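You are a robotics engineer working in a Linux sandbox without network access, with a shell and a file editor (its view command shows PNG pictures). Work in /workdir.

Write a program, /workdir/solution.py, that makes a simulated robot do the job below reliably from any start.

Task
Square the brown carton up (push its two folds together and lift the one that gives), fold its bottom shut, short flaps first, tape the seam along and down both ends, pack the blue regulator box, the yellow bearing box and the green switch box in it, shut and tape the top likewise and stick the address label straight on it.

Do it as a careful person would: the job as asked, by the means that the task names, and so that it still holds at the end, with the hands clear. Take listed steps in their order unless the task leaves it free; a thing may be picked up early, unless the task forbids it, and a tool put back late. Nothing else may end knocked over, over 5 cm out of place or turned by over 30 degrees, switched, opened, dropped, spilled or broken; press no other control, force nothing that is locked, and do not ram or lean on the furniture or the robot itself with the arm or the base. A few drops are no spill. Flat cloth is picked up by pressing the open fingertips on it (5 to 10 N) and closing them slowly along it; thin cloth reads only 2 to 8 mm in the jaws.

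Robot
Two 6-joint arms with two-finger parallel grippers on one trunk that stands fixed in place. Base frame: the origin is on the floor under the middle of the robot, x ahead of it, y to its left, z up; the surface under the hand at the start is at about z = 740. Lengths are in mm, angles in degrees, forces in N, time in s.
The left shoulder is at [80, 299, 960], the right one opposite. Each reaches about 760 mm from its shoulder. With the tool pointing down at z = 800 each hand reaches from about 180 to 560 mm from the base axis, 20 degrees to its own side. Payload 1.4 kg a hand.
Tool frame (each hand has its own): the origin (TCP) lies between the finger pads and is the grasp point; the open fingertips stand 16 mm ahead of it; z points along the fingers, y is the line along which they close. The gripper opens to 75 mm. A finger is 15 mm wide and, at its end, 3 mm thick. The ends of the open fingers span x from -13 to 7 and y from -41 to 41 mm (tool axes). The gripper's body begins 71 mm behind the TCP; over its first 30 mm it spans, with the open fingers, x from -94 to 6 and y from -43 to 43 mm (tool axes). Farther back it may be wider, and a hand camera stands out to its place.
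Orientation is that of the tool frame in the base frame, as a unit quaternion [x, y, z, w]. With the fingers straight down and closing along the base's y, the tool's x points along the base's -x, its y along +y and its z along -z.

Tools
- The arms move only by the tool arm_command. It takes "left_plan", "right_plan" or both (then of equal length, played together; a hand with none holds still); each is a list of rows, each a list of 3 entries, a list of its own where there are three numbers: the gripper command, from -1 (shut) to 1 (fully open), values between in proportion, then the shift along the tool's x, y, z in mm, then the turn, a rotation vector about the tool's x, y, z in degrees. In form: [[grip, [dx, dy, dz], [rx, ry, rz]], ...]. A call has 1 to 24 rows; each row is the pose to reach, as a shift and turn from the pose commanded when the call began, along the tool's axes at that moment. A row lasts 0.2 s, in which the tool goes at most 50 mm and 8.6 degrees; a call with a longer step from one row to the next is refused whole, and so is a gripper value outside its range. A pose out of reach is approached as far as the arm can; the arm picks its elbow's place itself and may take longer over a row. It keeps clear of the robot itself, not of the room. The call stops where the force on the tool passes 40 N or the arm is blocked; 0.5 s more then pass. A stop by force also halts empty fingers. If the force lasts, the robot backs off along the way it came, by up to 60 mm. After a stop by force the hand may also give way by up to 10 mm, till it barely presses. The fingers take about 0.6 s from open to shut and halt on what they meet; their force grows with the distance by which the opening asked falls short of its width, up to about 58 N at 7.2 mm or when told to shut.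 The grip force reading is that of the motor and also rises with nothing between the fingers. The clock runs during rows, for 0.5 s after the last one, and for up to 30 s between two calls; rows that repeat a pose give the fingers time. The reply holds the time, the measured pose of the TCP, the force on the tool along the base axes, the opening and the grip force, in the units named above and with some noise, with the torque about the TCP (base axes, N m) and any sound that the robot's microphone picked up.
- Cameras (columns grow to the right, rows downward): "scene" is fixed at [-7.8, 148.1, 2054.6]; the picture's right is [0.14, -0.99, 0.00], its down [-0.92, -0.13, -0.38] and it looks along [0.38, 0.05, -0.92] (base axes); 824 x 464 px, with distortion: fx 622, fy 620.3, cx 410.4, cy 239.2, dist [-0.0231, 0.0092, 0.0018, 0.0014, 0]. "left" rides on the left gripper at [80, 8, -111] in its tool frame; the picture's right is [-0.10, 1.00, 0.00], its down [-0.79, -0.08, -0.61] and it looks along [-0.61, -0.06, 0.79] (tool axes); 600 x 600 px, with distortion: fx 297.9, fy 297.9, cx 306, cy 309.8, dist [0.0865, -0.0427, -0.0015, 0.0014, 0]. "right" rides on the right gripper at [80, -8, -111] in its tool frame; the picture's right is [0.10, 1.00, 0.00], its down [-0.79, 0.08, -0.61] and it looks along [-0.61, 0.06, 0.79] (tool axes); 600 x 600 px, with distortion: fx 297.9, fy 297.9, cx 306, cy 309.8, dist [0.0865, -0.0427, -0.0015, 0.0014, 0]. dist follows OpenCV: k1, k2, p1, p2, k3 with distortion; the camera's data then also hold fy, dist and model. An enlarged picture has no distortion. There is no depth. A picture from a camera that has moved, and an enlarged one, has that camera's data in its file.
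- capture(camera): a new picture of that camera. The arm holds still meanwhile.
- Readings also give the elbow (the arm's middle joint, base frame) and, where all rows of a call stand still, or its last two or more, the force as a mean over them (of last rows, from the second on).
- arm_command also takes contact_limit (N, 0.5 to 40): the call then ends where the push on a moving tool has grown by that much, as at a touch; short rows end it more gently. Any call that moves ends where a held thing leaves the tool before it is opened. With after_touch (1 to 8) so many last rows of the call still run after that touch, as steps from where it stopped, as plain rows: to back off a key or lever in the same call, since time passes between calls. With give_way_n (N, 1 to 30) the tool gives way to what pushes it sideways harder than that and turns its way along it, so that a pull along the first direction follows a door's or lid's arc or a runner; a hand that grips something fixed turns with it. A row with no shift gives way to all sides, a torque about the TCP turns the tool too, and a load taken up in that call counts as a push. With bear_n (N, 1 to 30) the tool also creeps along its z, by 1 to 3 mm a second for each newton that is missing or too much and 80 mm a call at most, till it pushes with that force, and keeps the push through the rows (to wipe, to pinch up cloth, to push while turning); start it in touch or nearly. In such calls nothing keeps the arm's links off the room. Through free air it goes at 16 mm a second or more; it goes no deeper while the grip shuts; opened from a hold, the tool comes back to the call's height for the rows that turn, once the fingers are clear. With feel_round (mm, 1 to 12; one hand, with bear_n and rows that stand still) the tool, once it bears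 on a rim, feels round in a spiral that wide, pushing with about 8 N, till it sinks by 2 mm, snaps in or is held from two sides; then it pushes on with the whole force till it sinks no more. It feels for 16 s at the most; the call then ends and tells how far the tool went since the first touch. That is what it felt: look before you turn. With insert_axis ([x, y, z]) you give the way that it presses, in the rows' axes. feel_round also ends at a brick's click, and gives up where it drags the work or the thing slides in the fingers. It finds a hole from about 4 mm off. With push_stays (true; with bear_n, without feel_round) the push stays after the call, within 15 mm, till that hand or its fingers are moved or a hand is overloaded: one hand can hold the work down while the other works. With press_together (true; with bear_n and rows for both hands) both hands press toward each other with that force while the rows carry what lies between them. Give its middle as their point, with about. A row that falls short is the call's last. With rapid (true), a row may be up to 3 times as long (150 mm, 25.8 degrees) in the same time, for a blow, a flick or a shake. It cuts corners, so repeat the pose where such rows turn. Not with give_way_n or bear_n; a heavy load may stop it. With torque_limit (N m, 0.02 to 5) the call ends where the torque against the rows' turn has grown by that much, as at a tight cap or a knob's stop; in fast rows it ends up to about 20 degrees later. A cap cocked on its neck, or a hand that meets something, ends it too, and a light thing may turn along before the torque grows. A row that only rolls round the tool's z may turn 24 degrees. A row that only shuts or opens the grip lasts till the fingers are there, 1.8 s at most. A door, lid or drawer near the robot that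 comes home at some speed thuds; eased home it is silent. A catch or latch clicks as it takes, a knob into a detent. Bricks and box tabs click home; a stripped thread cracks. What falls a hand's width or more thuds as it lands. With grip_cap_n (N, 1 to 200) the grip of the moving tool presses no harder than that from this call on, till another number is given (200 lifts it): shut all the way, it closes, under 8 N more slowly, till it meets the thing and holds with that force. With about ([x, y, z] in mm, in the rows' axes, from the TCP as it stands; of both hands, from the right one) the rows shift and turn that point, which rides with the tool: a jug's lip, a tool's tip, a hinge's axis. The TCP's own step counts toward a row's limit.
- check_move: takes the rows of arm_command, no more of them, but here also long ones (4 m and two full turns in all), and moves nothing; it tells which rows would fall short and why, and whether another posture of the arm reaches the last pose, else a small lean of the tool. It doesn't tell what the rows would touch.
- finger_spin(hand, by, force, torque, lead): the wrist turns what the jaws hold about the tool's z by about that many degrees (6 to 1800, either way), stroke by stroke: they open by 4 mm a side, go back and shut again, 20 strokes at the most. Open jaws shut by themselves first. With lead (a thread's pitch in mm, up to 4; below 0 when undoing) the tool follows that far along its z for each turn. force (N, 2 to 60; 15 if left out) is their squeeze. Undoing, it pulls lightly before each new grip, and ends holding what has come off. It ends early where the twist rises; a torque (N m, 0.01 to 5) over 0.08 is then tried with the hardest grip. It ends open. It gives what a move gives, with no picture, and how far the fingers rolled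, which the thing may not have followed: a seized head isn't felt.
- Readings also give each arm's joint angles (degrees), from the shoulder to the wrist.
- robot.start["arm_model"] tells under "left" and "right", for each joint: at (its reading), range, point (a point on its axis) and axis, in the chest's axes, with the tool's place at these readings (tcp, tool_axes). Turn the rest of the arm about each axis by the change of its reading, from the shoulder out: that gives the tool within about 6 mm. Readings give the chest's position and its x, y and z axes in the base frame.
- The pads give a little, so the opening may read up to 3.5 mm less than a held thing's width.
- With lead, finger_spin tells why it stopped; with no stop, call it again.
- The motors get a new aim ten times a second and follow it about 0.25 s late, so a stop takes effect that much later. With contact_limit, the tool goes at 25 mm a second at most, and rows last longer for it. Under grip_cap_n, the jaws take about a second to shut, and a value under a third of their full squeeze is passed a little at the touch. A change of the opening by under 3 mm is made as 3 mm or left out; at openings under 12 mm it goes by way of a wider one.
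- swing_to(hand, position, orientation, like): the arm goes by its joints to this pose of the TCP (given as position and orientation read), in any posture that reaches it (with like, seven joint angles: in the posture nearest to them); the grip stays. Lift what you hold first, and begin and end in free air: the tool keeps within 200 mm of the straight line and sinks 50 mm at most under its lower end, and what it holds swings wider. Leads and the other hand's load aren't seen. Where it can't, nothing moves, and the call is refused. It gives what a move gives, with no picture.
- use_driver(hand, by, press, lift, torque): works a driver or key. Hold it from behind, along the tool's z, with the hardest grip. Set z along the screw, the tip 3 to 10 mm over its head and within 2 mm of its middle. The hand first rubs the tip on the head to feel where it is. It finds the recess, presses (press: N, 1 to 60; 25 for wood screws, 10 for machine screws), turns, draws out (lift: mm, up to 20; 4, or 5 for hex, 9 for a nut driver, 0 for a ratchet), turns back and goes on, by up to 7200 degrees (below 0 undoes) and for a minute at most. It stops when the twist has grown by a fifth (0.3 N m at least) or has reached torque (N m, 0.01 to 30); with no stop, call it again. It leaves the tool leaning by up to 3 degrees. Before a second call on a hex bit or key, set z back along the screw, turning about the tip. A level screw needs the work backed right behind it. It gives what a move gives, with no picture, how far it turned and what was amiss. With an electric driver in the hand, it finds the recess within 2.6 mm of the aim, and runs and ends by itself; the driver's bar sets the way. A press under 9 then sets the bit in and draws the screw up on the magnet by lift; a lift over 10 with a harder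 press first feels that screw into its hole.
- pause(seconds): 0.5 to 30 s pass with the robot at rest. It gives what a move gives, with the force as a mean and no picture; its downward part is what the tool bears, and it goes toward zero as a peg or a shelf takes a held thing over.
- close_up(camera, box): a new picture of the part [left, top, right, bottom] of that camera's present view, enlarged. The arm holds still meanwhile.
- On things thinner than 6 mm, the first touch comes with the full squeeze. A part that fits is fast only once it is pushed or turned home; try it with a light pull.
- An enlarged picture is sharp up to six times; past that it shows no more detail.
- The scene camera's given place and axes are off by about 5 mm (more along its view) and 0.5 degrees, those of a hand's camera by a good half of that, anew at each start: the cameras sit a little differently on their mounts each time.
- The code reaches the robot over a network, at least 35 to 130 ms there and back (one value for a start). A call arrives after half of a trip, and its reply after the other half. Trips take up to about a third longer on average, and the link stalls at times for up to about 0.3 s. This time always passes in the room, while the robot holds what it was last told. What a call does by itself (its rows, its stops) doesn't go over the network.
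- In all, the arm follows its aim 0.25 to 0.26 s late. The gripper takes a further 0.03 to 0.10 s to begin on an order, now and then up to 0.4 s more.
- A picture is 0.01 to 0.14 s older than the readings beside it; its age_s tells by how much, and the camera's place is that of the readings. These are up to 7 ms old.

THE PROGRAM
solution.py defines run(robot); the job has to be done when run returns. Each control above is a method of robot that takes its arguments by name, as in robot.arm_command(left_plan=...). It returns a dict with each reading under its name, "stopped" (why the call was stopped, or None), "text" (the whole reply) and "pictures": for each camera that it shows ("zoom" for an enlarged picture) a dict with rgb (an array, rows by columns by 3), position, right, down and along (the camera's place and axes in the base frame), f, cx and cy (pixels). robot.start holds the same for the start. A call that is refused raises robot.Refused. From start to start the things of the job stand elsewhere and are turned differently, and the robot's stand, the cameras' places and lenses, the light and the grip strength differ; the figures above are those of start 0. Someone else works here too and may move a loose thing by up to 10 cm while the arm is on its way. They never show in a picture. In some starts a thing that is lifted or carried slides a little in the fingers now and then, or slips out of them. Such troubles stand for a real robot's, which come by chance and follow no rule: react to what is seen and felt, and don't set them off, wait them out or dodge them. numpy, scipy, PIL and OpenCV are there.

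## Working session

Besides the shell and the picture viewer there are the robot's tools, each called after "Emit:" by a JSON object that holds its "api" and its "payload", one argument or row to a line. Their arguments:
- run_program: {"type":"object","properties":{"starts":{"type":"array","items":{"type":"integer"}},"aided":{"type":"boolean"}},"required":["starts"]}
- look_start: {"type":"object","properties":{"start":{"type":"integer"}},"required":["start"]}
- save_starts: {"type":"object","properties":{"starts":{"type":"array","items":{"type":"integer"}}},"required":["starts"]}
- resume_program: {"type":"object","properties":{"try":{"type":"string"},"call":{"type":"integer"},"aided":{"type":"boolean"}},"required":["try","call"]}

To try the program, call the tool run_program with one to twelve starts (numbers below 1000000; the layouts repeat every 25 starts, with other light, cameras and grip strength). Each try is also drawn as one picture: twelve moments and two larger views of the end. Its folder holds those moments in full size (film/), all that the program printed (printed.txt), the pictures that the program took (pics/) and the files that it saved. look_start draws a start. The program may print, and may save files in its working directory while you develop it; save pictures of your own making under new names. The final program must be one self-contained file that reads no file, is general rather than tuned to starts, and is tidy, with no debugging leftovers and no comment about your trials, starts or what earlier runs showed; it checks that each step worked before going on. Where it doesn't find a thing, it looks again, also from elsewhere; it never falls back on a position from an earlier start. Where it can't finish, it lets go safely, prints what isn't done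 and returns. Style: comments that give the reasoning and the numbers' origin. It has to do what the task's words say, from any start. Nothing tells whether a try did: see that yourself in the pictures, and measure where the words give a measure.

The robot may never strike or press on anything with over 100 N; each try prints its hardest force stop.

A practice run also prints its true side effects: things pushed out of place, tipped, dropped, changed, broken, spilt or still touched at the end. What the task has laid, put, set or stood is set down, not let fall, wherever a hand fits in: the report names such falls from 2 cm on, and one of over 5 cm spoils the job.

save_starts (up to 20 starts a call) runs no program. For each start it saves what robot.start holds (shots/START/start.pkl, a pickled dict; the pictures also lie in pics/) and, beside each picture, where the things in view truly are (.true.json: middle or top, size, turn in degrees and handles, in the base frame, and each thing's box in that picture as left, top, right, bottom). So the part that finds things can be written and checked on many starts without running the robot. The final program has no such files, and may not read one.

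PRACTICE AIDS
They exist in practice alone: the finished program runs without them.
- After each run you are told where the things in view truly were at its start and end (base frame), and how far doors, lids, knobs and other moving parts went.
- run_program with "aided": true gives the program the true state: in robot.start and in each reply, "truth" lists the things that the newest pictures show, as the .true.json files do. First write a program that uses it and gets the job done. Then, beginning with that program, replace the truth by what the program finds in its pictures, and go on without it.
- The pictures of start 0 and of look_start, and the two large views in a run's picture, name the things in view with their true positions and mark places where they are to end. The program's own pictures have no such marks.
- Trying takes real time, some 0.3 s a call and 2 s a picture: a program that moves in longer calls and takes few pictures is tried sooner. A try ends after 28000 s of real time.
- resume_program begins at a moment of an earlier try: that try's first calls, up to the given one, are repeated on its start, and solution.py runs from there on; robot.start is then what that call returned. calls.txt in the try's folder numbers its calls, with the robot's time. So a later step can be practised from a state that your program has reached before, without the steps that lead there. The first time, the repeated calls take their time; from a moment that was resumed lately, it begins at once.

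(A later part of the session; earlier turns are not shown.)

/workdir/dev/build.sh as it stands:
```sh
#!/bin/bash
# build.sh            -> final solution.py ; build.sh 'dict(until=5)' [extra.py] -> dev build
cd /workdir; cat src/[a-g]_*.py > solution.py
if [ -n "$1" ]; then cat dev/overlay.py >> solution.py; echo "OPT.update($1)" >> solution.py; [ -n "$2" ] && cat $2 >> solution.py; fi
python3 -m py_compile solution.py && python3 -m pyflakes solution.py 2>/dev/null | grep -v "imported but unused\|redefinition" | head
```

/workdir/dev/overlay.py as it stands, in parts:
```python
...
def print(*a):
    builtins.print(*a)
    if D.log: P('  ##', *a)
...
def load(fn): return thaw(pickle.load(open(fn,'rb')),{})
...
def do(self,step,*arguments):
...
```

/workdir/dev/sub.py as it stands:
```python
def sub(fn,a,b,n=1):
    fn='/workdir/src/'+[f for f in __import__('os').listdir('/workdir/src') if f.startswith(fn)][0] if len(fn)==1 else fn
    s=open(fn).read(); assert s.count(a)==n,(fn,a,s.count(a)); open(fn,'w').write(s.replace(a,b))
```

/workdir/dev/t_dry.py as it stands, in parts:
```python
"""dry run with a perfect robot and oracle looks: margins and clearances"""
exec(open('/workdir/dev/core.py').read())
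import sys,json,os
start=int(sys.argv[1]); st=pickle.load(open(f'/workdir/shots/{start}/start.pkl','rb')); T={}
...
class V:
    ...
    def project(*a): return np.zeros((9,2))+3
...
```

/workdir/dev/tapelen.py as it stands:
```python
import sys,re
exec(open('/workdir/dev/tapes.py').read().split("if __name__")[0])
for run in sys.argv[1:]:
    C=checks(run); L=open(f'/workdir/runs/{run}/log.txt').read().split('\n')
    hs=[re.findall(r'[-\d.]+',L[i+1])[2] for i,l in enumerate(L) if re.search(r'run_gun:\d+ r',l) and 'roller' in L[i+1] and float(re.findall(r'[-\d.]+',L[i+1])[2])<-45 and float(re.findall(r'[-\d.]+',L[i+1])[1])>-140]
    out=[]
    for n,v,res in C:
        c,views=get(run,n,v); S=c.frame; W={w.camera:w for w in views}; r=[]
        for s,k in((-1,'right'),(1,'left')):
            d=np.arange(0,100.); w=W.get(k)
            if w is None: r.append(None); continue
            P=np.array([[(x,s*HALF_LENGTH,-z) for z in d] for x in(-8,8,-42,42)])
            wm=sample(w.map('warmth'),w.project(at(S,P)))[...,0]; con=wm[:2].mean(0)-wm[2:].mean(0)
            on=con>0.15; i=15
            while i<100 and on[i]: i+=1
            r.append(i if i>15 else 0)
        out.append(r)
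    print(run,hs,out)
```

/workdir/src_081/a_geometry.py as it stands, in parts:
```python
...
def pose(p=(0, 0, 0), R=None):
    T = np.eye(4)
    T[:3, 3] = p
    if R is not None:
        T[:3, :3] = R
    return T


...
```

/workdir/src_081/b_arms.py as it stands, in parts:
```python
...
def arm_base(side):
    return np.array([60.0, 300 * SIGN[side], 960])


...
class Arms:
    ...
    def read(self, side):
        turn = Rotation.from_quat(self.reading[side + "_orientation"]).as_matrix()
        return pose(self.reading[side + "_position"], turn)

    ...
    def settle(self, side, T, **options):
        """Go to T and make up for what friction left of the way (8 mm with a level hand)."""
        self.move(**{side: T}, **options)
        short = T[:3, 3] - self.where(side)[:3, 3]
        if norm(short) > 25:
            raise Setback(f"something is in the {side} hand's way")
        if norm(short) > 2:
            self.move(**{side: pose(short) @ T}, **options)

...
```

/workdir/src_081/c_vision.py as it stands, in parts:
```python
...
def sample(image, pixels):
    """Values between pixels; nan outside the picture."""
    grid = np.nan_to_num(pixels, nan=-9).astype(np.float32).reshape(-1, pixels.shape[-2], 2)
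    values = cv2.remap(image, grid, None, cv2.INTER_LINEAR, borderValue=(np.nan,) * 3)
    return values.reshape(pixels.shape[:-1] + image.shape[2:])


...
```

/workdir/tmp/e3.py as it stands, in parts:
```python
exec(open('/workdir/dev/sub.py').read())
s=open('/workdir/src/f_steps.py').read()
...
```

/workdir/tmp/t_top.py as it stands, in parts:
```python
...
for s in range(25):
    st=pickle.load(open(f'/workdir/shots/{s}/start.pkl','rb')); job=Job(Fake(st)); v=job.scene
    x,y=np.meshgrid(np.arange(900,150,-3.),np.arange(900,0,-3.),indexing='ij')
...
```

```bash
cd /workdir; for d in runs/081_start* runs/080_start*; do echo "$(basename $d) $(awk '/STEP.*peel_label/{p=1} /STEP.*stick/{p=0} p' $d/log.txt | grep 'see\|peel_label:' | sed -E 's/.*Label.*s=[0-9.]+ (\[[^]]*\]).*/L\1/; s/.*peel_label:[0-9]*(..) r tip(\[[^]]*\]).*/\1\2/' | tr '\n' ' ' | cut -c1-260)"; done
```

```text
081_start25 L[685.2 -73.7  -1.2] 47[579 -76 869] L[685.8 -74.8  -1.3] 50[601 -74 829] 50[603 -75 824] 51[642 -74 833] 51[641 -76 821] 53[645 -75 828] 54[645 -75 828] 55[512 -71 906] 42[ 287 -249 1026] 
081_start26 L[673.9 -80.4   2.6] 47[572 -90 873] L[674.9 -79.3   2.6] 50[589 -88 826] 50[593 -87 826] 51[631 -86 831] 51[630 -86 822] 53[633 -85 825] 54[633 -85 826] 55[502 -92 905] 42[ 287 -251 1024] 
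081_start28 L[632.2 -51.6   0.8] 47[529 -56 872] L[633.  -51.8   0.8] 50[549 -55 826] 51[591 -54 830] 51[590 -55 825] 53[591 -55 827] 54[592 -55 827] 55[459 -57 907] 42[ 288 -251 1025] 
081_start30 L[625.2 -61.    0.1] 47[522 -64 872] L[625.7 -61.9  -0.1] 50[541 -64 827] 51[582 -63 830] 51[581 -64 821] 53[585 -63 830]   ## peel_label: the arm stopped: stopped in row 1 (right hand): the force on the tool passed its limit at 40 N (the readings are from aft
081_start31 L[676.6 -81.2  -6.1] 47[569 -76 868] L[677.4 -81.6  -6.2] 50[589 -78 827] 50[596 -74 826] 51[632 -80 831] 51[633 -79 825] 53[634 -77 825] 54[634 -77 825] 55[503 -67 906] 42[ 286 -252 1023] 
081_start32 L[736.4 -19.5  -0.5] 47[630 -24 870] L[737.2 -19.2  -0.6] 50[650 -23 828] 50[656 -21 827] 51[693 -21 832] 51[692 -22 821] 53[696 -22 827] 54[696 -22 827] 55[564 -21 904] 42[ 289 -252 1030] 
081_start33 L[730.  -59.1   0.5] 47[623 -65 869] L[731.6 -58.4   0.4] 50[645 -63 827] 50[648 -62 826] 51[687 -62 832] 51[687 -63 822] 53[689 -63 826] 54[689 -63 826] 55[557 -63 905] 42[ 288 -252 1026] 
081_start35 L[680.9  -1.8   1. ] 47[574  -9 870] L[681.7  -2.2   0.8] 50[596  -8 828] 50[599  -5 826] 51[638  -5 832] 51[637  -6 822] 53[639  -5 827] 54[640  -5 827] 55[508  -7 905] 42[ 288 -252 1026] 
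081_start37 L[710.8 -20.5  -1.9] 47[603 -22 871] L[711.6 -20.7  -2. ] 50[625 -22 830] 50[628 -20 822] 51[668 -21 833] 51[667 -23 821] 53[669 -22 826] 54[669 -22 826] 55[537 -18 904] 42[ 287 -252 1029] 
081_start39 L[676.7 -67.6  -3.1] 47[569 -67 869] L[677.7 -67.3  -2.9] 50[591 -66 828] 50[594 -66 824] 51[632 -66 831] 51[633 -70 821] 53[636 -70 827] 54[636 -70 827] 55[503 -60 904] 42[ 285 -251 1025] 
081_start46 L[695.5  34.   -0.3] 47[588  28 869] L[696.4  34.4  -0.5] 50[610  31 827] 50[615  32 827] 51[653  31 832] 51[652  30 823] 53[653  32 826] 54[654  32 826] 55[522  33 904] 42[ 289 -253 1030] 
081_start48 L[744.  -60.8  21.3] 47[ 645 -105  869] L[746.2 -56.6  21.8] 50[667 -96 828] 50[669 -94 826] 51[706 -81 833] 51[704 -80 821] 53[707 -79 827] 54[707 -79 827] 55[ 583 -127  906] 42[ 287 -252 1025] 
080_start16 L[736.6   9.9   1.8] 47[630   2 870] L[737.5  10.1   1.8] 50[652   4 823] 50[656   5 822] 51[694   8 830] 51[693   6 818] 53[693   6 817] 54[697   8 831] 55[564   1 904] 42[ 290 -252 1030] 
080_start17 L[741.2 -71.8  10.6] 47[635 -96 870] L[742.7 -73.   10.6] 50[657 -92 824] 50[661 -89 823] 51[699 -82 828] 51[700 -83 819] 53[703 -83 825] 54[703 -83 825] 55[ 572 -106  906] 42[ 286 -251 1026] 
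080_start2 L[732.   -0.2   0.7] 47[627  -3 876] L[733.5  -0.5   0.7] 50[648  -5 824] 50[650  -4 822] 51[689  -4 829] 51[689  -3 819] 53[692  -2 826] 54[692  -2 826] 55[558  -5 905] 42[ 290 -253 1030] 
080_start34 L[647.6 -60.9  -0. ] 47[543 -65 873] L[648.5 -61.   -0.3] 50[562 -62 822] 50[565 -64 821] 51[606 -63 826] 51[604 -64 819] 53[607 -64 823] 54[607 -64 823] 55[474 -62 907] 42[ 287 -251 1025] 
080_start47 L[774.6 -70.7  -3.3] 47[671 -67 877] L[775.7 -71.4  -3.3] 50[689 -67 822] 50[693 -70 824] 51[730 -69 829] 51[732 -71 819] 53[735 -71 826] 54[735 -71 826] 55[601 -64 903] 42[ 288 -252 1029] 
```

```bash
cd /workdir; python3 - <<'E'
import json,glob
t=json.load(open(glob.glob('shots/18/pics/*scene*.true.json')[0]))
for x in (t if isinstance(t,list) else t['things']): print({k:v for k,v in x.items() if k in('name','centre','top','size','yaw','tilt')})
E
python3 -c "
import cv2,glob,numpy as np
ims=[cv2.imread(f) for f in sorted(glob.glob('/workdir/shots/18/pics/*.png'))]
cv2.imwrite('/workdir/tmp/m.png',np.hstack([cv2.resize(i,(int(i.shape[1]*520/i.shape[0]),520)) for i in ims]))"
```

```text
{'name': 'blue regulator box', 'centre': [560.0, 21.0, 760.0], 'size': [75.0, 55.0, 40.0], 'yaw': 17.0, 'tilt': 0}
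{'name': 'brown carton inside', 'top': [390.0, -171.0, 828.0], 'size': [228.0, 158.0], 'yaw': -145.0}
{'name': 'yellow bearing box', 'centre': [629.0, -133.0, 755.0], 'size': [52.0, 52.0, 30.0], 'yaw': -127.0, 'tilt': 0}
{'name': 'green switch box', 'centre': [689.0, -35.0, 757.0], 'size': [70.0, 40.0, 34.0], 'yaw': -84.0, 'tilt': 0}
{'name': 'address label', 'centre': [403.0, -506.0, 815.0], 'size': [76.0, 114.0, 0.0], 'yaw': -119.0, 'tilt': 0}
{'name': 'brown carton back top flap', 'centre': [332.0, -382.0, 752.0]}
{'name': 'brown carton back wall', 'centre': [277.0, -305.0, 752.0]}
{'name': 'dustpan', 'centre': [368.0, 566.0, 832.0], 'size': [343.0, 245.0, 64.0], 'yaw': 45.0, 'tilt': 0}
{'name': 'brown carton back bottom flap', 'centre': [223.0, -229.0, 752.0]}
{'name': 'brown carton front top flap', 'centre': [470.0, -284.0, 742.0]}
{'name': 'label feeder', 'centre': [426.0, -519.0, 777.0], 'size': [120.0, 118.0, 75.0], 'yaw': -119.0, 'tilt': 0}
{'name': 'brown carton left top flap', 'centre': [497.0, -260.0, 749.0]}
{'name': 'brown carton left wall', 'centre': [445.0, -187.0, 749.0]}
{'name': 'red tape gun', 'centre': [189.0, -545.0, 769.0], 'size': [307.0, 125.0, 58.0], 'yaw': -32.0, 'tilt': 0}
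{'name': 'brown carton front bottom flap', 'centre': [362.0, -131.0, 742.0]}
{'name': 'brown carton left bottom flap', 'centre': [393.0, -113.0, 749.0]}
```

View /workdir/tmp/m.png

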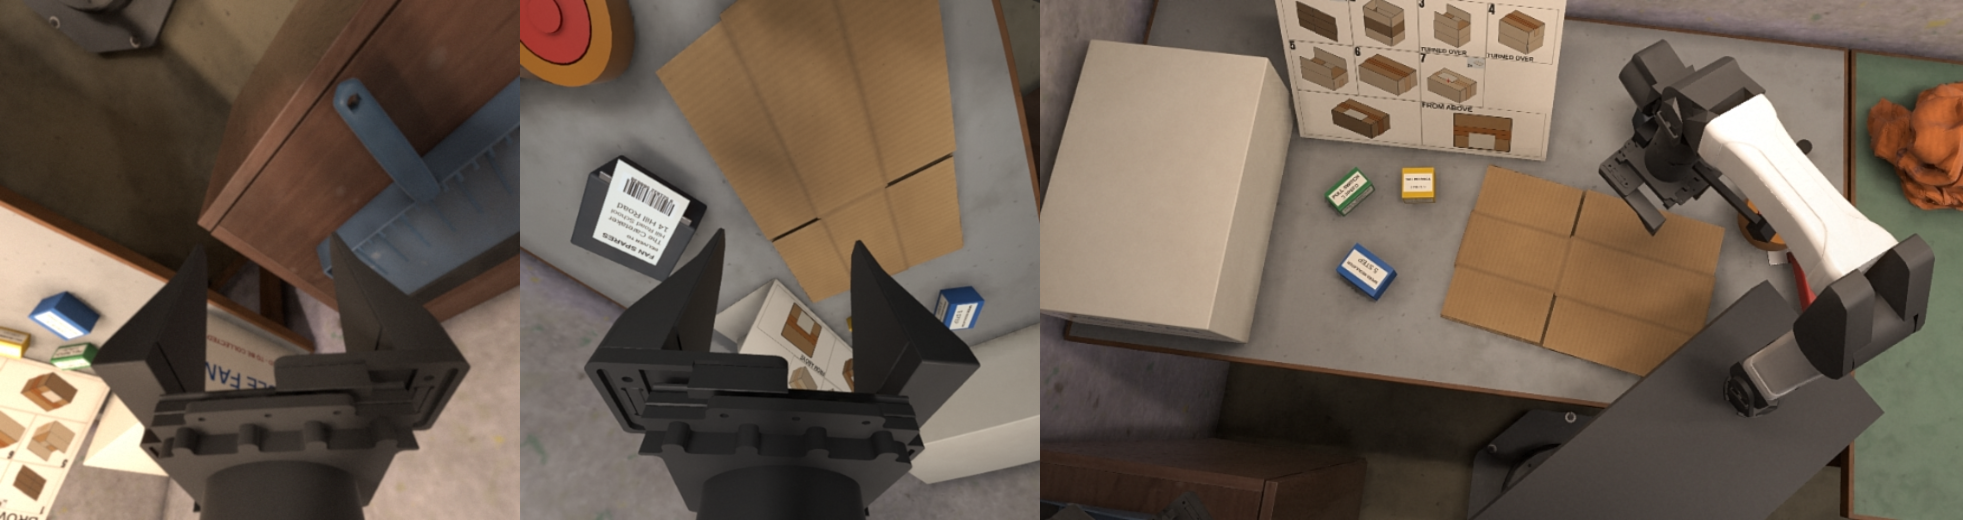

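```bash
cd /workdir; cat dev/core.py; cat dev/t_dry.py; cat > tmp/top.py <<'E'
import sys,pickle
exec(open('/workdir/dev/core.py').read())
ims=[]
for s in sys.argv[1:]:
    st=pickle.load(open(f'/workdir/shots/{s}/start.pkl','rb'))
    class R: start=st
    job=Job(R); v=job.scene
    x,y=np.meshgrid(np.arange(1100,-300,-2.),np.arange(900,-1000,-2.),indexing='ij')
    im=np.nan_to_num(sample(v.rgb.astype(np.float32),v.project(np.dstack([x,y,0*x+740]))))[...,::-1].astype(np.uint8).copy()
    px=lambda x,y:(int((900-y)/2),int((1100-x)/2))
    for gx in range(-200,1100,100):
        for gy in range(-900,900,100): cv2.circle(im,px(gx,gy),2 if gx%500 or gy%500 else 4,(0,0,255),-1)
    for gx in range(0,1100,200): cv2.putText(im,str(gx),px(gx,890),0,.5,(0,255,255))
    for gy in range(-800,900,200): cv2.putText(im,str(gy),px(1070,gy),0,.5,(0,255,255))
    for sd in SIDES: cv2.circle(im,px(*arm_base(sd)[:2]),10,(0,255,0),2)
    ims.append(im)
cv2.imwrite('/workdir/tmp/m.png',np.hstack(ims))
E
python3 tmp/top.py 18 7
```

```text
import glob
for f in sorted(glob.glob('/workdir/src/[a-g]_*.py')): exec(compile(open(f).read(),f,'exec'),globals())
exec(open('/workdir/dev/overlay.py').read().split('def carton_truth')[0],globals())
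del print
class Fake:
    class Refused(Exception): pass
    def __init__(s,r): s.start=r
def shade(view,colour,im):
    m=view.map(colour)[...,0]; im[np.isnan(m)]=im[np.isnan(m)]*.6+np.array([70,0,0]); return im
def sheet(ims,cols,w,fn='/workdir/tmp/m.png'):
    T=[cv2.resize(i,(w,int(i.shape[0]*w/i.shape[1])),interpolation=cv2.INTER_AREA) for i in ims]; R=[]
    for j in range(0,len(T),cols):
        row=T[j:j+cols]; h=max(len(t) for t in row); row=np.hstack([np.pad(t,((0,h-len(t)),(0,0),(0,0))) for t in row]); R.append(np.pad(row,((0,0),(0,cols*w-row.shape[1]),(0,0))))
    cv2.imwrite(fn,np.vstack(R))
"""dry run with a perfect robot and oracle looks: margins and clearances"""
exec(open('/workdir/dev/core.py').read())
import sys,json,os
start=int(sys.argv[1]); st=pickle.load(open(f'/workdir/shots/{start}/start.pkl','rb')); T={}
for f in glob.glob(f'/workdir/shots/{start}/pics/*.true.json'):
    for t in json.load(open(f))['things']: T[t['name']]=t
job=Job(Fake(st)); arms=job.arms; worst={}; rows_total=[0]
def where():
    f=sys._getframe(2)
    while f.f_code.co_name in('move','travel','settle','fingers','rest','lift','play','<dictcomp>','<listcomp>'): f=f.f_back
    return f'{D.index}:{f.f_code.co_name}:{f.f_lineno}'
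def play(self,rows,**k):
    self.reading=dict(self.reading); n=max(map(len,rows.values())); rows_total[0]+=n+3
    for i in range(0,n,2):
        q={s:joints_for(s,rows[s][i]) if s in rows else self.true_joints(s) for s in SIDES}
        c=clearance(self.balls('left',q['left'])+(0,0,1000,0),[],self.balls('right',q['right'])+(0,0,1000,0))
        if c<15: key=('arms',where()); worst[key]=min(worst.get(key,99),round(c))
        if sys._getframe(2).f_code.co_name=='travel':
          for s in rows:
            c=clearance(self.balls(s,q[s]),self.blocks.values(),np.array([[0,0,0,0.]]))
            if c<5:
                nm=min(self.blocks,key=lambda k:clearance(self.balls(s,q[s]),[self.blocks[k]],np.array([[0,0,0,0.]])))
                key=('room',s,where(),nm[:6] if clearance(self.balls(s,q[s]),[],np.array([[0,0,0,0.]]))>c+.01 else 'table'); worst[key]=min(worst.get(key,(99,)),(round(c),i,n))
    for s,p in rows.items():
        self.aim[s]=p[-1]; self.reading[s+'_position']=p[-1][:3,3]; self.reading[s+'_orientation']=Rotation.from_matrix(p[-1][:3,:3]).as_quat(); self.reading[s+'_joint angles']=np.insert(joints_for(s,p[-1]),2,0)
        self.reading[s+'_opening']=self.jaws[s] or D.width
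    self.moves+=1
Arms.play=play; Arms.call=lambda *a,**k:None; D.width=2.8
_c=Arms.command
def command(self,side,U):
    m=margin(side,U)
    if m<2: key=('margin',side,where()); 
    if m<2 and m<worst.get(key,(99,))[0]: worst[key]=(round(float(m),1),joints_for(side,U).round(),'off',np.round(gap(self.calibration.correction(side,joints_for(side,_c(self,side,U)))@_c(self,side,U),U)))
    return _c(self,side,U)
Arms.command=command
i=T['brown carton inside']; y=i['yaw']+90
job.carton.values=np.r_[np.array(i['top'][:2])+45*np.array([cosd(y),sind(y)]),y]
g=T.get('red tape gun',dict(centre=(500,-220),yaw=10)); job.gun.values=np.r_[g['centre'][:2],g['yaw']]; l=T['address label']; job.label.values=np.r_[l['centre'][:2],l['yaw']+90]
for b in job.boxes: b.true=np.r_[T[b.name]['centre'][:2],T[b.name]['yaw']]
def sight(self,*things,**k):
    t=things[0]
    if isinstance(t,Box) and t.true is not None: t.values=t.true; t.true=None; t.last=None
    
    D.width=getattr(t,'width',2.8) or 2.8; t.last=t.values
    self.arms.blocks[t.name]=t.block(); return t
Job.sight=sight; Job.picture=Job.views=lambda *a:[]
_lg=Job.let_go
def let_go(self,side,o): t=self.held[side][0]; _lg(self,side,o); t.last=t.values
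Job.let_go=let_go
EDGE=[271,217,316,245,230,235,226,320,310,232,265,330,259,214,260,270,322,361,245,270,220,270,337,265,315][start]
table_edge=lambda v: spot(EDGE,0) if start!=18 else spot(0,0,-33)@pose((205,0,0))
class V:
    def hide_behind(*a): pass
    def project(*a): return np.zeros((9,2))+3
    def map(*a): return np.zeros((9,9,2),np.float32)
Job.picture=lambda *a:V(); Arms.heard=lambda *a:True
fit=lambda m,v,*a,**k:(0 if isinstance(m,Label) else 1,v); 
strokes=[0]
def tape_seen(job):
    if not job.carton.taped: strokes[0]=0
    return [strokes[0]>0,strokes[0]>0,strokes[0]>1]
_rg=run_gun
def run_gun(*a): strokes[0]+=1; _rg(*a)
_w=Arms.where
exec(open('/workdir/src/f_steps.py').read().split('def open_up')[1].split('def astride')[0].join(['def open_up','']).replace('< span - 12','< span + 999'))
_bg=box_grasp
def box_grasp(job,box,place):
    g,t=_bg(job,box,place); notes.append(f"{box.name[0]}{box.values.round().astype(int)}:"+('none' if g is None else f"t{t}c{np.degrees(np.arcsin(g[2,1])):.0f}")); return g,t
notes=[]
_pl=place
def place(job,*a):
    r=_pl(job,*a)
    if not r and 'pack' in steps[D.index][0].__name__: notes.append(f'place{job.expected[0].values[:2].round()}')
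    return r
steps=[s for part in plan(job).values() for s in part]
if os.environ.get('PACK'):
    job.edge=table_edge(0); job.gun.values=np.r_[430,-470,-90.]; job.sight(job.gun); job.sight(job.label); arms.rest()
    job.carton=Carton([job.on_table(job.before_feeder(440),-10,100),-10,0,90,0,0,0,0],other_end=90); steps=[s for s in steps if s[0].__name__ in('pack','find_boxes')]
for D.index,s in enumerate(steps):
    if len(sys.argv)>2 and D.index>=int(sys.argv[2]): break
    job.do(*s)
for k,v in worst.items(): print(*k,v)
print(start,*notes)
print('robot time',rows_total[0]*.2)
```

View /workdir/tmp/m.png

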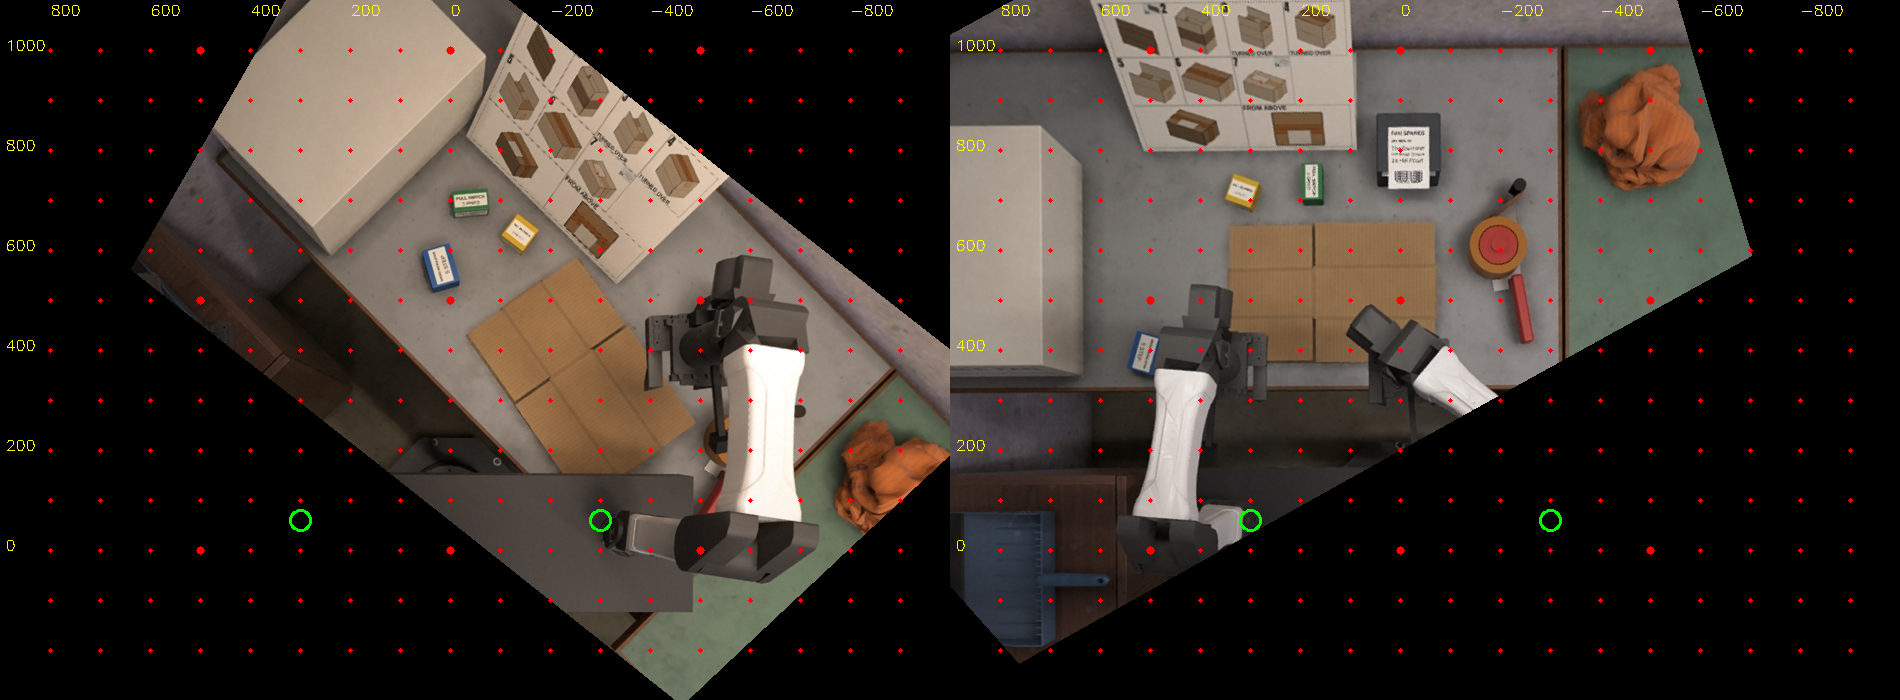

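```bash
cd /workdir; grep -B16 -A14 "something is in the left" runs/081_start46/log.txt | cut -c1-200; echo; grep -B10 -A10 "654 stopped" runs/081_start32/log.txt | cut -c1-230; for d in runs/081_start*; do echo "$(basename $d) $(grep -c ^STEP $d/log.txt) $(grep -E '^STEP.*#[3-9]' $d/log.txt | sed -E 's/STEP [0-9]+ t=[0-9]+//' | tr '\n' ';')"; done
```

```text
  see 528 Carton#0 slr s=0.91 [398.3 102.1  -0.9  91.2  -0.1   1.4   4.4  -1.4] (0.9s) TRUE mid[390. 102. 792.] front[303.0, 102.0, 792.0] tilt90 yaw90 in[390.0, 102.0, 748.0] 0 bbf=90 fbf=90 rbf=90 b
    530 place:1538 l tip[368 258 892] e[ 1 -0  3] r[-0 -0 -0] F[-0  1  2] o0.0 | r tip[364 -54 893] e[ 2 -1  4] r[ 0 -0 -0] F[ 1 -0  2] o0.0
  see 533 Carton#0 slr s=0.88 [398.8 100.6  -1.1  91.6   1.    1.5   3.7  -0.7] (0.9s) TRUE mid[390. 102. 792.] front[303.0, 102.0, 792.0] tilt90 yaw90 in[390.0, 102.0, 748.0] 0 fbf=90 lbf=90 rbf=90 b
    534 place:1541 l tip[368 249 817] e[2 0 3] r[-0 -1 -0] F[-2  2  3] o0.0 | r tip[365 -43 818] e[3 0 4] r[ 0 -0  0] F[ 0 -1  4] o0.0
    535 place:1542 l tip[364 223 814] e[ 4 13 -5] r[ 3 -0  2] F[ 2  3 -0] o0.0 | r tip[361 -20 818] e[ -4 -24 -13] r[-5  2 -2] F[-4 -7  0] o0.0
    536 place:1543 l tip[389 114 815] e[ -3  20 -10] r[4 1 2] F[-4  7  2] o0.0 | r tip[ 393 -129  817] e[  3 -14  -8] r[-3  0 -2] F[ 3 -2 -2] o0.0
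    537 place:1545 l tip[392 135 811] e[ 2 -1 -2] r[ 0  0 -0] F[ 2 -1  1] o0.0 | r tip[ 394 -156  813] e[ 3  0 -1] r[-0 -0 -0] F[ 3  2 -1] o0.0
    538 place:1546 l tip[389 145 882] e[-1 -1 -7] r[1 1 0] F[ 0 -1 -3] o0.0 | r tip[ 388 -167  883] e[-2 -0 -6] r[-0  1 -0] F[-2  0 -3] o0.0
STEP 539 t=956 [17] place [425, np.float64(-10.254241992380798), 0] #1
    541 look:1144 l tip[ 290  251 1029] e[3 0 0] r[ 0 -0  0] F[ 2 -1  1] o0.0 | r tip[ 286 -251 1024] e[-0 -0 -5] r[-0  1 -0] F[ 0  2 -2] o0.0
  see 544 Carton#0 slr s=0.87 [427.1  -5.5   0.5  90.2   0.3   1.7   4.4   0.4] (1.2s) TRUE mid[420.  -4. 792.] front[333.0, -6.0, 792.0] tilt90 yaw91 in[420.0, -4.0, 748.0] 1 fbf=90 lbf=90 rbf=90 bw=
  grasp g [642.7 229.7 -79.6] t0 c-15 fence 583
    546 grip:1270 l tip[646 234 807] e[-1  1  6] r[-0  0 -0] F[-0  0  1] o59.9
  see 548 Box#0 sl s=0.86 [643.8 228.9 -81.7] (0.4s) TRUE [631.0, 235.0, 757.0] yaw-80 tilt0
    549 grip:1273 l tip[649 233 796] e[1 1 5] r[-0 -0  0] F[-9  1  0] o59.9
    550 grip:1274 l tip[657 233 781] e[ 9  0 30] r[-1 -2  0] F[-7  0  8] o59.9
  ## pack: something is in the left hand's way
    551 back_off:1183 l tip[646 234 865] e[ -1   2 -14] r[0 1 0] F[ 9 -0 -1] o59.9
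STEP 552 t=983 [17] pack [35, 5] #1
  see 554 Box#0 sl s=0.87 [649.1 228.4 -80.5] (0.4s) TRUE [636.0, 234.0, 757.0] yaw-80 tilt0
  grasp g [649.1 228.4 -80.5] t0 c-15 fence 583
  grasp g [649.1 228.4 -80.5] t0 c-15 fence 583
    555 grip:1270 l tip[653 234 806] e[1 2 6] r[-0 -0 -0] F[-7  1  1] o59.9
  see 557 Box#0 sl s=0.85 [648.4 227.6 -81. ] (0.4s) TRUE [636.0, 234.0, 757.0] yaw-80 tilt0
    558 grip:1273 l tip[654 233 798] e[2 1 7] r[-0 -1 -0] F[6 0 1] o59.9
    559 grip:1274 l tip[657 232 761] e[ 5  0 11] r[-0 -1 -0] F[-0  1  2] o59.9
    560 grip:1274 l tip[652 232 749] e[6 1 9] r[-0 -1  0] F[ 9 -0  2] o59.9
    561 grip:1275 l tip[652 232 748] e[6 1 8] r[-0 -1 -0] F[6 0 2] o40.5
    562 take_box:1865 l tip[648 232 792] e[-4  1 -8] r[0 1 0] F[-10   1  -2] o40.1
    564 put_box_down:1880 l tip[354 355 796] e[ 0 -1 -4] r[ 0  1 -0] F[ 6  2 -3] o40.1
    565 put_box_down:1881 l tip[355 357 752] e[1 0 2] r[ 0 -0 -0] F[-0 -0  1] o40.1

    639 fold_long_flap:1669 r tip[437 -27 919] e[ 2 -0 -5] r[-0  1 -0] F[ 5  3 -2] o0.0
    640 fold_long_flap:1670 r tip[423 -30 965] e[ 0 -2 -8] r[-0  1  0] F[ 1  1 -4] o0.0
STEP 641 t=1160 [19] fold_long_flap ['near'] #1
    643 look:1144 r tip[ 286 -252 1024] e[-1 -1 -5] r[-0  1  0] F[ 1  2 -2] o0.0
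  see 646 Carton#0 slr s=0.94 [434.6 -37.8   6.9  90.8  53.   -1.9  88.   88.4] (1.4s) TRUE mid[437.  -32.5 792. ] front[351.0, -45.0, 792.0] tilt90 yaw98 in[437.0, -33.0, 748.0] 8 fbf=90 lbf=90 rbf=90 ftf=52 ltf=92 rtf=90 lw=89 r
STEP 647 t=1170 [20] fold_long_flap ['far'] #0
    648 fold_long_flap:1662 l tip[540 -34 973] e[-1  1 -2] r[ 0  0 -0] F[-2  2  2] o0.7
  see 650 Carton#0 sr s=0.90 [434.9 -36.4   6.2  91.5  53.4  -1.4  88.   88.4] (0.5s) TRUE mid[437.  -32.5 792. ] front[351.0, -45.0, 792.0] tilt90 yaw98 bbf=90 fbf=90 lbf=90 rbf=90 ftf=52 ltf=92 rtf=90 bw=91 lw=89 rw=89
    651 fold_long_flap:1665 l tip[542 -34 950] e[1 1 5] r[-0 -0 -0] F[-3  2  1] o0.7
    652 fold_long_flap:1666 l tip[543 -37 936] e[ 2 -1 11] r[-0 -1 -0] F[0 0 3] o0.7
     !! 654 stopped in row 23 (left hand): the arm was blocked (hand on something outside); the commanded pose is now the measured one
    654 fold_long_flap:1668 l tip[482 -48 878] e[ 66 -37  86] r[-13 -17   4] F[ 1  0 -0] o0.7
  ## fold_long_flap: the arm stopped: stopped in row 23 (left hand): the arm was blocked (hand on something outside); the commanded pose is now the measured one
    655 back_off:1183 l tip[451 -33 937] e[ -6   5 -24] r[ 4  4 -1] F[-0 -0 -2] o0.7
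STEP 656 t=1193 [20] fold_long_flap ['far'] #1
    658 look:1144 l tip[ 294  254 1040] e[ 8  3 12] r[ 4  4 -1] F[ 2 -1  2] o0.7 | r tip[ 286 -252 1026] e[-1 -1 -3] r[-0  0 -0] F[-0 -1 -0] o0.0
  see 663 Carton#0 slr s=0.88 [410.4 -31.    9.1  90.7  52.6  45.1  88.   88.4] (1.5s) TRUE mid[413.5 -26.  792. ] front[328.0, -41.0, 792.0] tilt90 yaw99 in[413.0, -27.0, 748.0] 9 fbf=90 lbf=90 rbf=90 btf=44 ftf=52 ltf=92 rtf=90 
STEP 664 t=1204 [21] tape  #0
    666 place:1538 l tip[353 118 892] e[1 0 4] r[-1 -0 -0] F[2 0 3] o0.7 | r tip[ 401 -190  893] e[0 0 4] r[ 0 -1  0] F[-1 -1  0] o0.0
  see 669 Carton#0 slr s=0.93 [410.2 -30.9   8.7  90.4  51.8  44.9  88.   88.4] (0.8s) TRUE mid[413.5 -26.  792. ] front[328.0, -41.0, 792.0] tilt90 yaw99 in[413.0, -27.0, 748.0] 9 fbf=90 lbf=90 rbf=90 btf=44 ftf=52 ltf=92 rtf=90 
    670 place:1541 l tip[355 108 818] e[ 2 -0  4] r[-0 -0 -0] F[2 2 3] o0.7 | r tip[ 402 -180  817] e[2 1 3] r[ 0 -1  0] F[-0 -1  3] o0.0
081_start25 67  [12] place [425, -50, 17] #3; [21] place [425, -50, 17] #3;
081_start26 68  [12] place [425, -50, 17] #3; [21] place [425, -50, 17] #3;
081_start28 69  [12] place [425, -50, 17] #3; [21] place [425, -50, 17] #3;
081_start30 72  [12] place [425, -50, 17] #3; [12] tape  #3; [21] place [425, -50, 17] #3;
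081_start31 67  [12] place [425, -50, 17] #3; [21] place [425, -50, 17] #3;
081_start32 69  [12] place [425, -50, 17] #3; [21] place [425, -50, 17] #3;
081_start33 71  [12] place [425, -50, 17] #3; [21] place [425, -50, 17] #3;
081_start35 68  [12] place [425, -50, 17] #3; [21] place [425, -50, 17] #3;
081_start37 68  [12] place [425, -50, 17] #3; [21] place [425, -50, 17] #3;
081_start39 65  [12] place [425, -50, 17] #3; [21] place [425, -50, 17] #3;
081_start46 71  [12] place [425, -50, 17] #3; [21] place [425, -50, 17] #3;
081_start48 70  [12] place [425, -50, 17] #3; [21] place [425, -50, 17] #3;
```

```bash
cd /workdir; grep -H "slip\|left the\|leaves\|thud" runs/0[6-8]*/log.txt runs/0[6-8]*/printed.txt 2>/dev/null | cut -c1-220 | head -20; grep -B8 -A6 "slipped" runs/079_start44/log.txt | cut -c1-200 | head -50; grep -H "has been moved" runs/0[78]*/log.txt | cut -c1-150
```

```text
runs/079_start29/log.txt:     !! 593 stopped in row 1 (left hand): the held thing left the tool; the commanded pose is now the measured one
runs/079_start29/log.txt:  ## pack: the arm stopped: stopped in row 1 (left hand): the held thing left the tool; the commanded pose is now the measured one
runs/079_start29/log.txt:  ## the yellow bearing box has slipped out of the fingers
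runs/079_start44/log.txt:     !! 663 stopped in row 14 (right hand): the held thing left the tool; the commanded pose is now the measured one
runs/079_start44/log.txt:  ## tape: the arm stopped: stopped in row 14 (right hand): the held thing left the tool; the commanded pose is now the measured one
runs/079_start44/log.txt:  ## the tape gun has slipped out of the fingers
runs/080_start47/log.txt:     !! 163 stopped in row 4 (right hand): the held thing left the tool; the commanded pose is now the measured one
runs/080_start47/log.txt:  ## move_gun: the arm stopped: stopped in row 4 (right hand): the held thing left the tool; the commanded pose is now the measured one
runs/080_start47/log.txt:  ## the tape gun has slipped out of the fingers
runs/079_start29/printed.txt:pack: the arm stopped: stopped in row 1 (left hand): the held thing left the tool; the commanded pose is now the measured one
runs/079_start29/printed.txt:the yellow bearing box has slipped out of the fingers
runs/079_start44/printed.txt:tape: the arm stopped: stopped in row 14 (right hand): the held thing left the tool; the commanded pose is now the measured one
runs/079_start44/printed.txt:the tape gun has slipped out of the fingers
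runs/080_start47/printed.txt:move_gun: the arm stopped: stopped in row 4 (right hand): the held thing left the tool; the commanded pose is now the measured one
runs/080_start47/printed.txt:the tape gun has slipped out of the fingers
    660 grip:1262 r tip[ 413 -436  748] e[ 0 -2  0] r[ 0 -0 -0] F[0 0 2] o50.4
    661 grip:1263 r tip[ 413 -437  748] e[ 0 -3  1] r[-0 -0 -1] F[1 0 3] o21.9
    662 take_gun:1271 r tip[ 412 -441  791] e[-12   5 -18] r[ 1  3 -0] F[-2  0  0] o21.6
     !! 663 stopped in row 14 (right hand): the held thing left the tool; the commanded pose is now the measured one
    663 run_gun:1689 r tip[ 503 -392  887] e[   6 -109 -181] r[-54  32   0] F[-0 -0 -0] o0.0
         roller [-136.4 -414.2  -66.3]
  ## tape: the arm stopped: stopped in row 14 (right hand): the held thing left the tool; the commanded pose is now the measured one
    664 back_off:1172 l tip[ 414   17 1025] e[10 -1 71] r[ -8 -10   1] F[-1  0 -3] o56.6
  ## the tape gun has slipped out of the fingers
    665 let_go:1159 r tip[ 503 -392  887] e[0 0 0] r[0 0 0] F[-1 -0  0] o45.3
    666 back_off:1172 r tip[ 483 -390  971] e[ 1  1 -7] r[ 0  1 -0] F[ 2  1 -2] o45.3
STEP 667 t=1198 [23] tape  #1
    668 look:1133 l tip[ 288  256 1052] e[ 0  7 21] r[ -8 -10   1] F[2 4 3] o56.6 | r tip[ 288 -251 1030] e[ 2 -0  1] r[-1 -0 -0] F[ 1 -1  1] o45.3
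  see 672 Carton#1 slr s=0.87 [421.4 -51.   14.6  91.4  54.4  53.1  85.8  74.3] (1.3s) TRUE mid[430.5 -39.5 792. ] front[348.0, -66.0, 792.0] tilt90 yaw106 in[431.0, -41.0, 748.0] 16 fbf=90 lbf=90 btf
STEP 673 t=1206 [23] place [425, -50, 17] #0
runs/077_start13/log.txt:  ## pack: the yellow bearing box has been moved
runs/077_start2/log.txt:  ## stick_label: the carton has been moved
runs/077_start9/log.txt:  ## pack: the green switch box has been moved
runs/079_start29/log.txt:  ## pack: the blue regulator box has been moved
runs/079_start29/log.txt:  ## pack: the yellow bearing box has been moved
runs/079_start34/log.txt:  ## pack: the green switch box has been moved
runs/079_start38/log.txt:  ## pack: the yellow bearing box has been moved
runs/079_start44/log.txt:  ## pack: the green switch box has been moved
runs/081_start33/log.txt:  ## pack: the green switch box has been moved
runs/081_start46/log.txt:  ## pack: the yellow bearing box has been moved
runs/081_start48/log.txt:  ## pack: the blue regulator box has been moved
runs/081_start48/log.txt:  ## pack: the yellow bearing box has been moved
```

```bash
cd /workdir; grep -B8 -A16 "slipped" runs/079_start29/log.txt | cut -c1-200 | head -50;  grep -B7 -A10 "slipped" runs/080_start47/log.txt | cut -c1-200 | head -50; grep -B8 -A12 "carton has been moved" runs/077_start2/log.txt | cut -c1-200
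```

```text
    588 grip:1261 l tip[372 417 785] e[ 1 -0  1] r[ 0 -0 -0] F[1 0 1] o74.8
    589 grip:1262 l tip[374 417 749] e[3 0 5] r[ 0 -1 -0] F[ 0 -0  2] o74.8
    590 grip:1262 l tip[372 417 744] e[4 0 5] r[ 0 -1 -0] F[0 0 2] o74.8
    591 grip:1263 l tip[372 416 743] e[ 3 -0  4] r[ 0 -0 -0] F[-1  0  1] o51.8
    592 pack:1819 l tip[370 415 790] e[-1 -2 -4] r[-0  1 -0] F[ 1  1 -2] o48.8
     !! 593 stopped in row 1 (left hand): the held thing left the tool; the commanded pose is now the measured one
    593 pack:1827 l tip[371 415 794] e[   6  313 -161] r[  6   9 159] F[ 1  1 -0] o10.2
  ## pack: the arm stopped: stopped in row 1 (left hand): the held thing left the tool; the commanded pose is now the measured one
  ## the yellow bearing box has slipped out of the fingers
    594 let_go:1159 l tip[371 416 794] e[-0  0  0] r[0 0 0] F[-1 -0  1] o44.4
    595 back_off:1172 l tip[370 415 888] e[-1 -1 -6] r[-0  1  0] F[ 0 -1 -2] o44.4
STEP 596 t=1120 [17] pack [-35, 46] #1
    598 look:1133 l tip[ 288  253 1029] e[1 2 0] r[ 0 -0  0] F[1 1 1] o44.4
  see 602 Carton#0 slr s=0.94 [397.5  98.4  -0.4  90.5   1.4   0.5   1.   -1.8] (0.8s) TRUE mid[404.  105.5 792. ] front[317.0, 104.0, 792.0] tilt90 yaw91 in[404.0, 104.0, 748.0] 1 bbf=90 fbf=90 rbf=9
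  see 603 Box#0 s s=0.00 [370.  412.5  69.2] (0.4s) TRUE [372.0, 424.0, 755.0] yaw-109 tilt0
    604 find:1120 l tip[357 407 924] e[-3 -2  2] r[-0 -0 -0] F[-2 -0  1] o44.4
  see 606 Box#0 sl s=0.64 [375.4 421.7  69.9] (0.7s) TRUE [372.0, 424.0, 755.0] yaw-109 tilt0
    607 grip:1257 l tip[379 424 797] e[ 2 -0  3] r[ 0 -0 -1] F[1 2 0] o74.4
  see 609 Box#0 sl s=0.82 [469.1 445.2  69.3] (0.5s) TRUE [467.0, 448.0, 755.0] yaw-108 tilt0
  ## pack: the yellow bearing box has been moved
    610 back_off:1172 l tip[377 422 892] e[-2 -2 -5] r[-0  1  0] F[-1 -1 -2] o74.4
STEP 611 t=1145 [17] pack [-35, 46] #2
    613 look:1133 l tip[ 288  253 1030] e[1 2 1] r[0 0 1] F[0 1 1] o74.4
  see 616 Carton#0 slr s=0.94 [397.4  98.2  -0.4  90.4   1.3   0.5   0.9  -1.7] (0.9s) TRUE mid[404.  105.5 792. ] front[317.0, 104.0, 792.0] tilt90 yaw91 in[404.0, 104.0, 748.0] 1 bbf=90 fbf=90 rbf=9
  see 617 Box#0 s s=0.72 [465.2 436.7  68.8] (0.2s) TRUE [467.0, 448.0, 755.0] yaw-108 tilt0
    159 grip:1273 r tip[ 411 -422  811] e[-0 -2 -0] r[-0  0  0] F[ 3 -1 -0] o49.8
    160 grip:1274 r tip[ 414 -422  755] e[ 2 -2  4] r[-0 -1  0] F[-2  0  2] o49.8
    161 grip:1274 r tip[ 411 -421  751] e[ 2 -3  4] r[-0 -1 -0] F[-0 -2  1] o49.8
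    162 grip:1275 r tip[ 411 -420  751] e[ 2 -2  4] r[-0 -1  0] F[ 2 -1  2] o21.8
     !! 163 stopped in row 4 (right hand): the held thing left the tool; the commanded pose is now the measured one
    163 take_gun:1283 r tip[ 417 -426  801] e[-5  3 -7] r[ 1  1 -0] F[ 1  1 -1] o0.0
  ## move_gun: the arm stopped: stopped in row 4 (right hand): the held thing left the tool; the commanded pose is now the measured one
  ## the tape gun has slipped out of the fingers
    164 let_go:1170 r tip[ 417 -426  801] e[-0  0 -0] r[ 0  0 -0] F[-2  0  0] o45.5
    165 back_off:1183 r tip[ 415 -429  893] e[-1  2 -7] r[0 1 0] F[-4  2 -3] o45.5
STEP 166 t=281 [10] move_gun  #1
    167 move_gun:1299 r tip[ 290 -254 1030] e[ 3 -3  2] r[-1 -0 -0] F[ 2 -5  3] o45.5
  see 169 Gun#0 s s=0.00 [ 410.5 -351.1 -239.3] (0.6s) TRUE [420.0, -459.0, 769.0] yaw-91 tilt0
    170 find:1131 r tip[ 425 -464  939] e[0 3 3] r[ 0 -0  1] F[-1  2 -1] o45.5
  see 172 Gun#0 sr s=0.85 [ 424.  -470.   -92.8] (0.3s) TRUE [420.0, -459.0, 769.0] yaw-91 tilt0
    174 grip:1270 r tip[ 408 -425  819] e[-1 -2 -2] r[-0  1 -0] F[ 2 -2  0] o50.5
  see 176 Gun#0 sr s=0.70 [ 424.7 -463.1  -92.1] (0.8s) TRUE [420.0, -459.0, 769.0] yaw-91 tilt0
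    177 grip:1273 r tip[ 408 -418  810] e[-2 -2 -1] r[-0  0 -0] F[ 3 -2 -1] o50.5
    963 peel_label:1795 r tip[690  -5 826] e[ 3  3 17] r[ 1 -2 -0] F[-3 -1  3] o0.2
    965 peel_label:1797 r tip[556  -8 899] e[ 1  0 -3] r[-0  0  0] F[ 2  0 -2] o0.0
STEP 966 t=1806 [25] peel_label  #1
    968 peel_label:1785 r tip[ 289 -251 1027] e[ 2 -0 -2] r[-0  1 -0] F[ 2  0 -1] o0.0
    colour pale 0.28
STEP 971 t=1818 [26] stick_label  #0
    973 stick_label:1819 r tip[360 178 951] e[-2 -2  3] r[0 0 0] F[-3 -4  1] o0.0
  see 975 Carton#0 sl s=0.77 [367.5 192.7 -19.1  90.7  89.8  89.5  90.   90. ] (0.9s) TRUE mid[377. 191. 792.] front[459.0, 162.0, 792.0] tilt90 yaw-109 in[377.0, 191.0, 748.0] -19 btf=90 ftf=90 ltf=9
  ## stick_label: the carton has been moved
STOPPED
```

```bash
cd /workdir; python3 - <<'E'
exec(open('dev/sub.py').read())
sub('b','''        """Go to T and make up for what friction left of the way (8 mm with a level hand)."""''','''        """Go to T and make up for what friction left of the way (8 mm with a level hand).

        Once they move again the joints slip a little farther than told, so three quarters will do.
        """''')
sub('b','pose(short) @ T}','pose(0.75 * short) @ T}')
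E
dev/build.sh 'dict()'; awk 'length>112{print FILENAME": "FNR": "length}' src/*.py; cp -r src src_082
```

```text
src/b_arms.py: 248: 113
src/c_vision.py: 293: 113
src/f_steps.py: 636: 116
```

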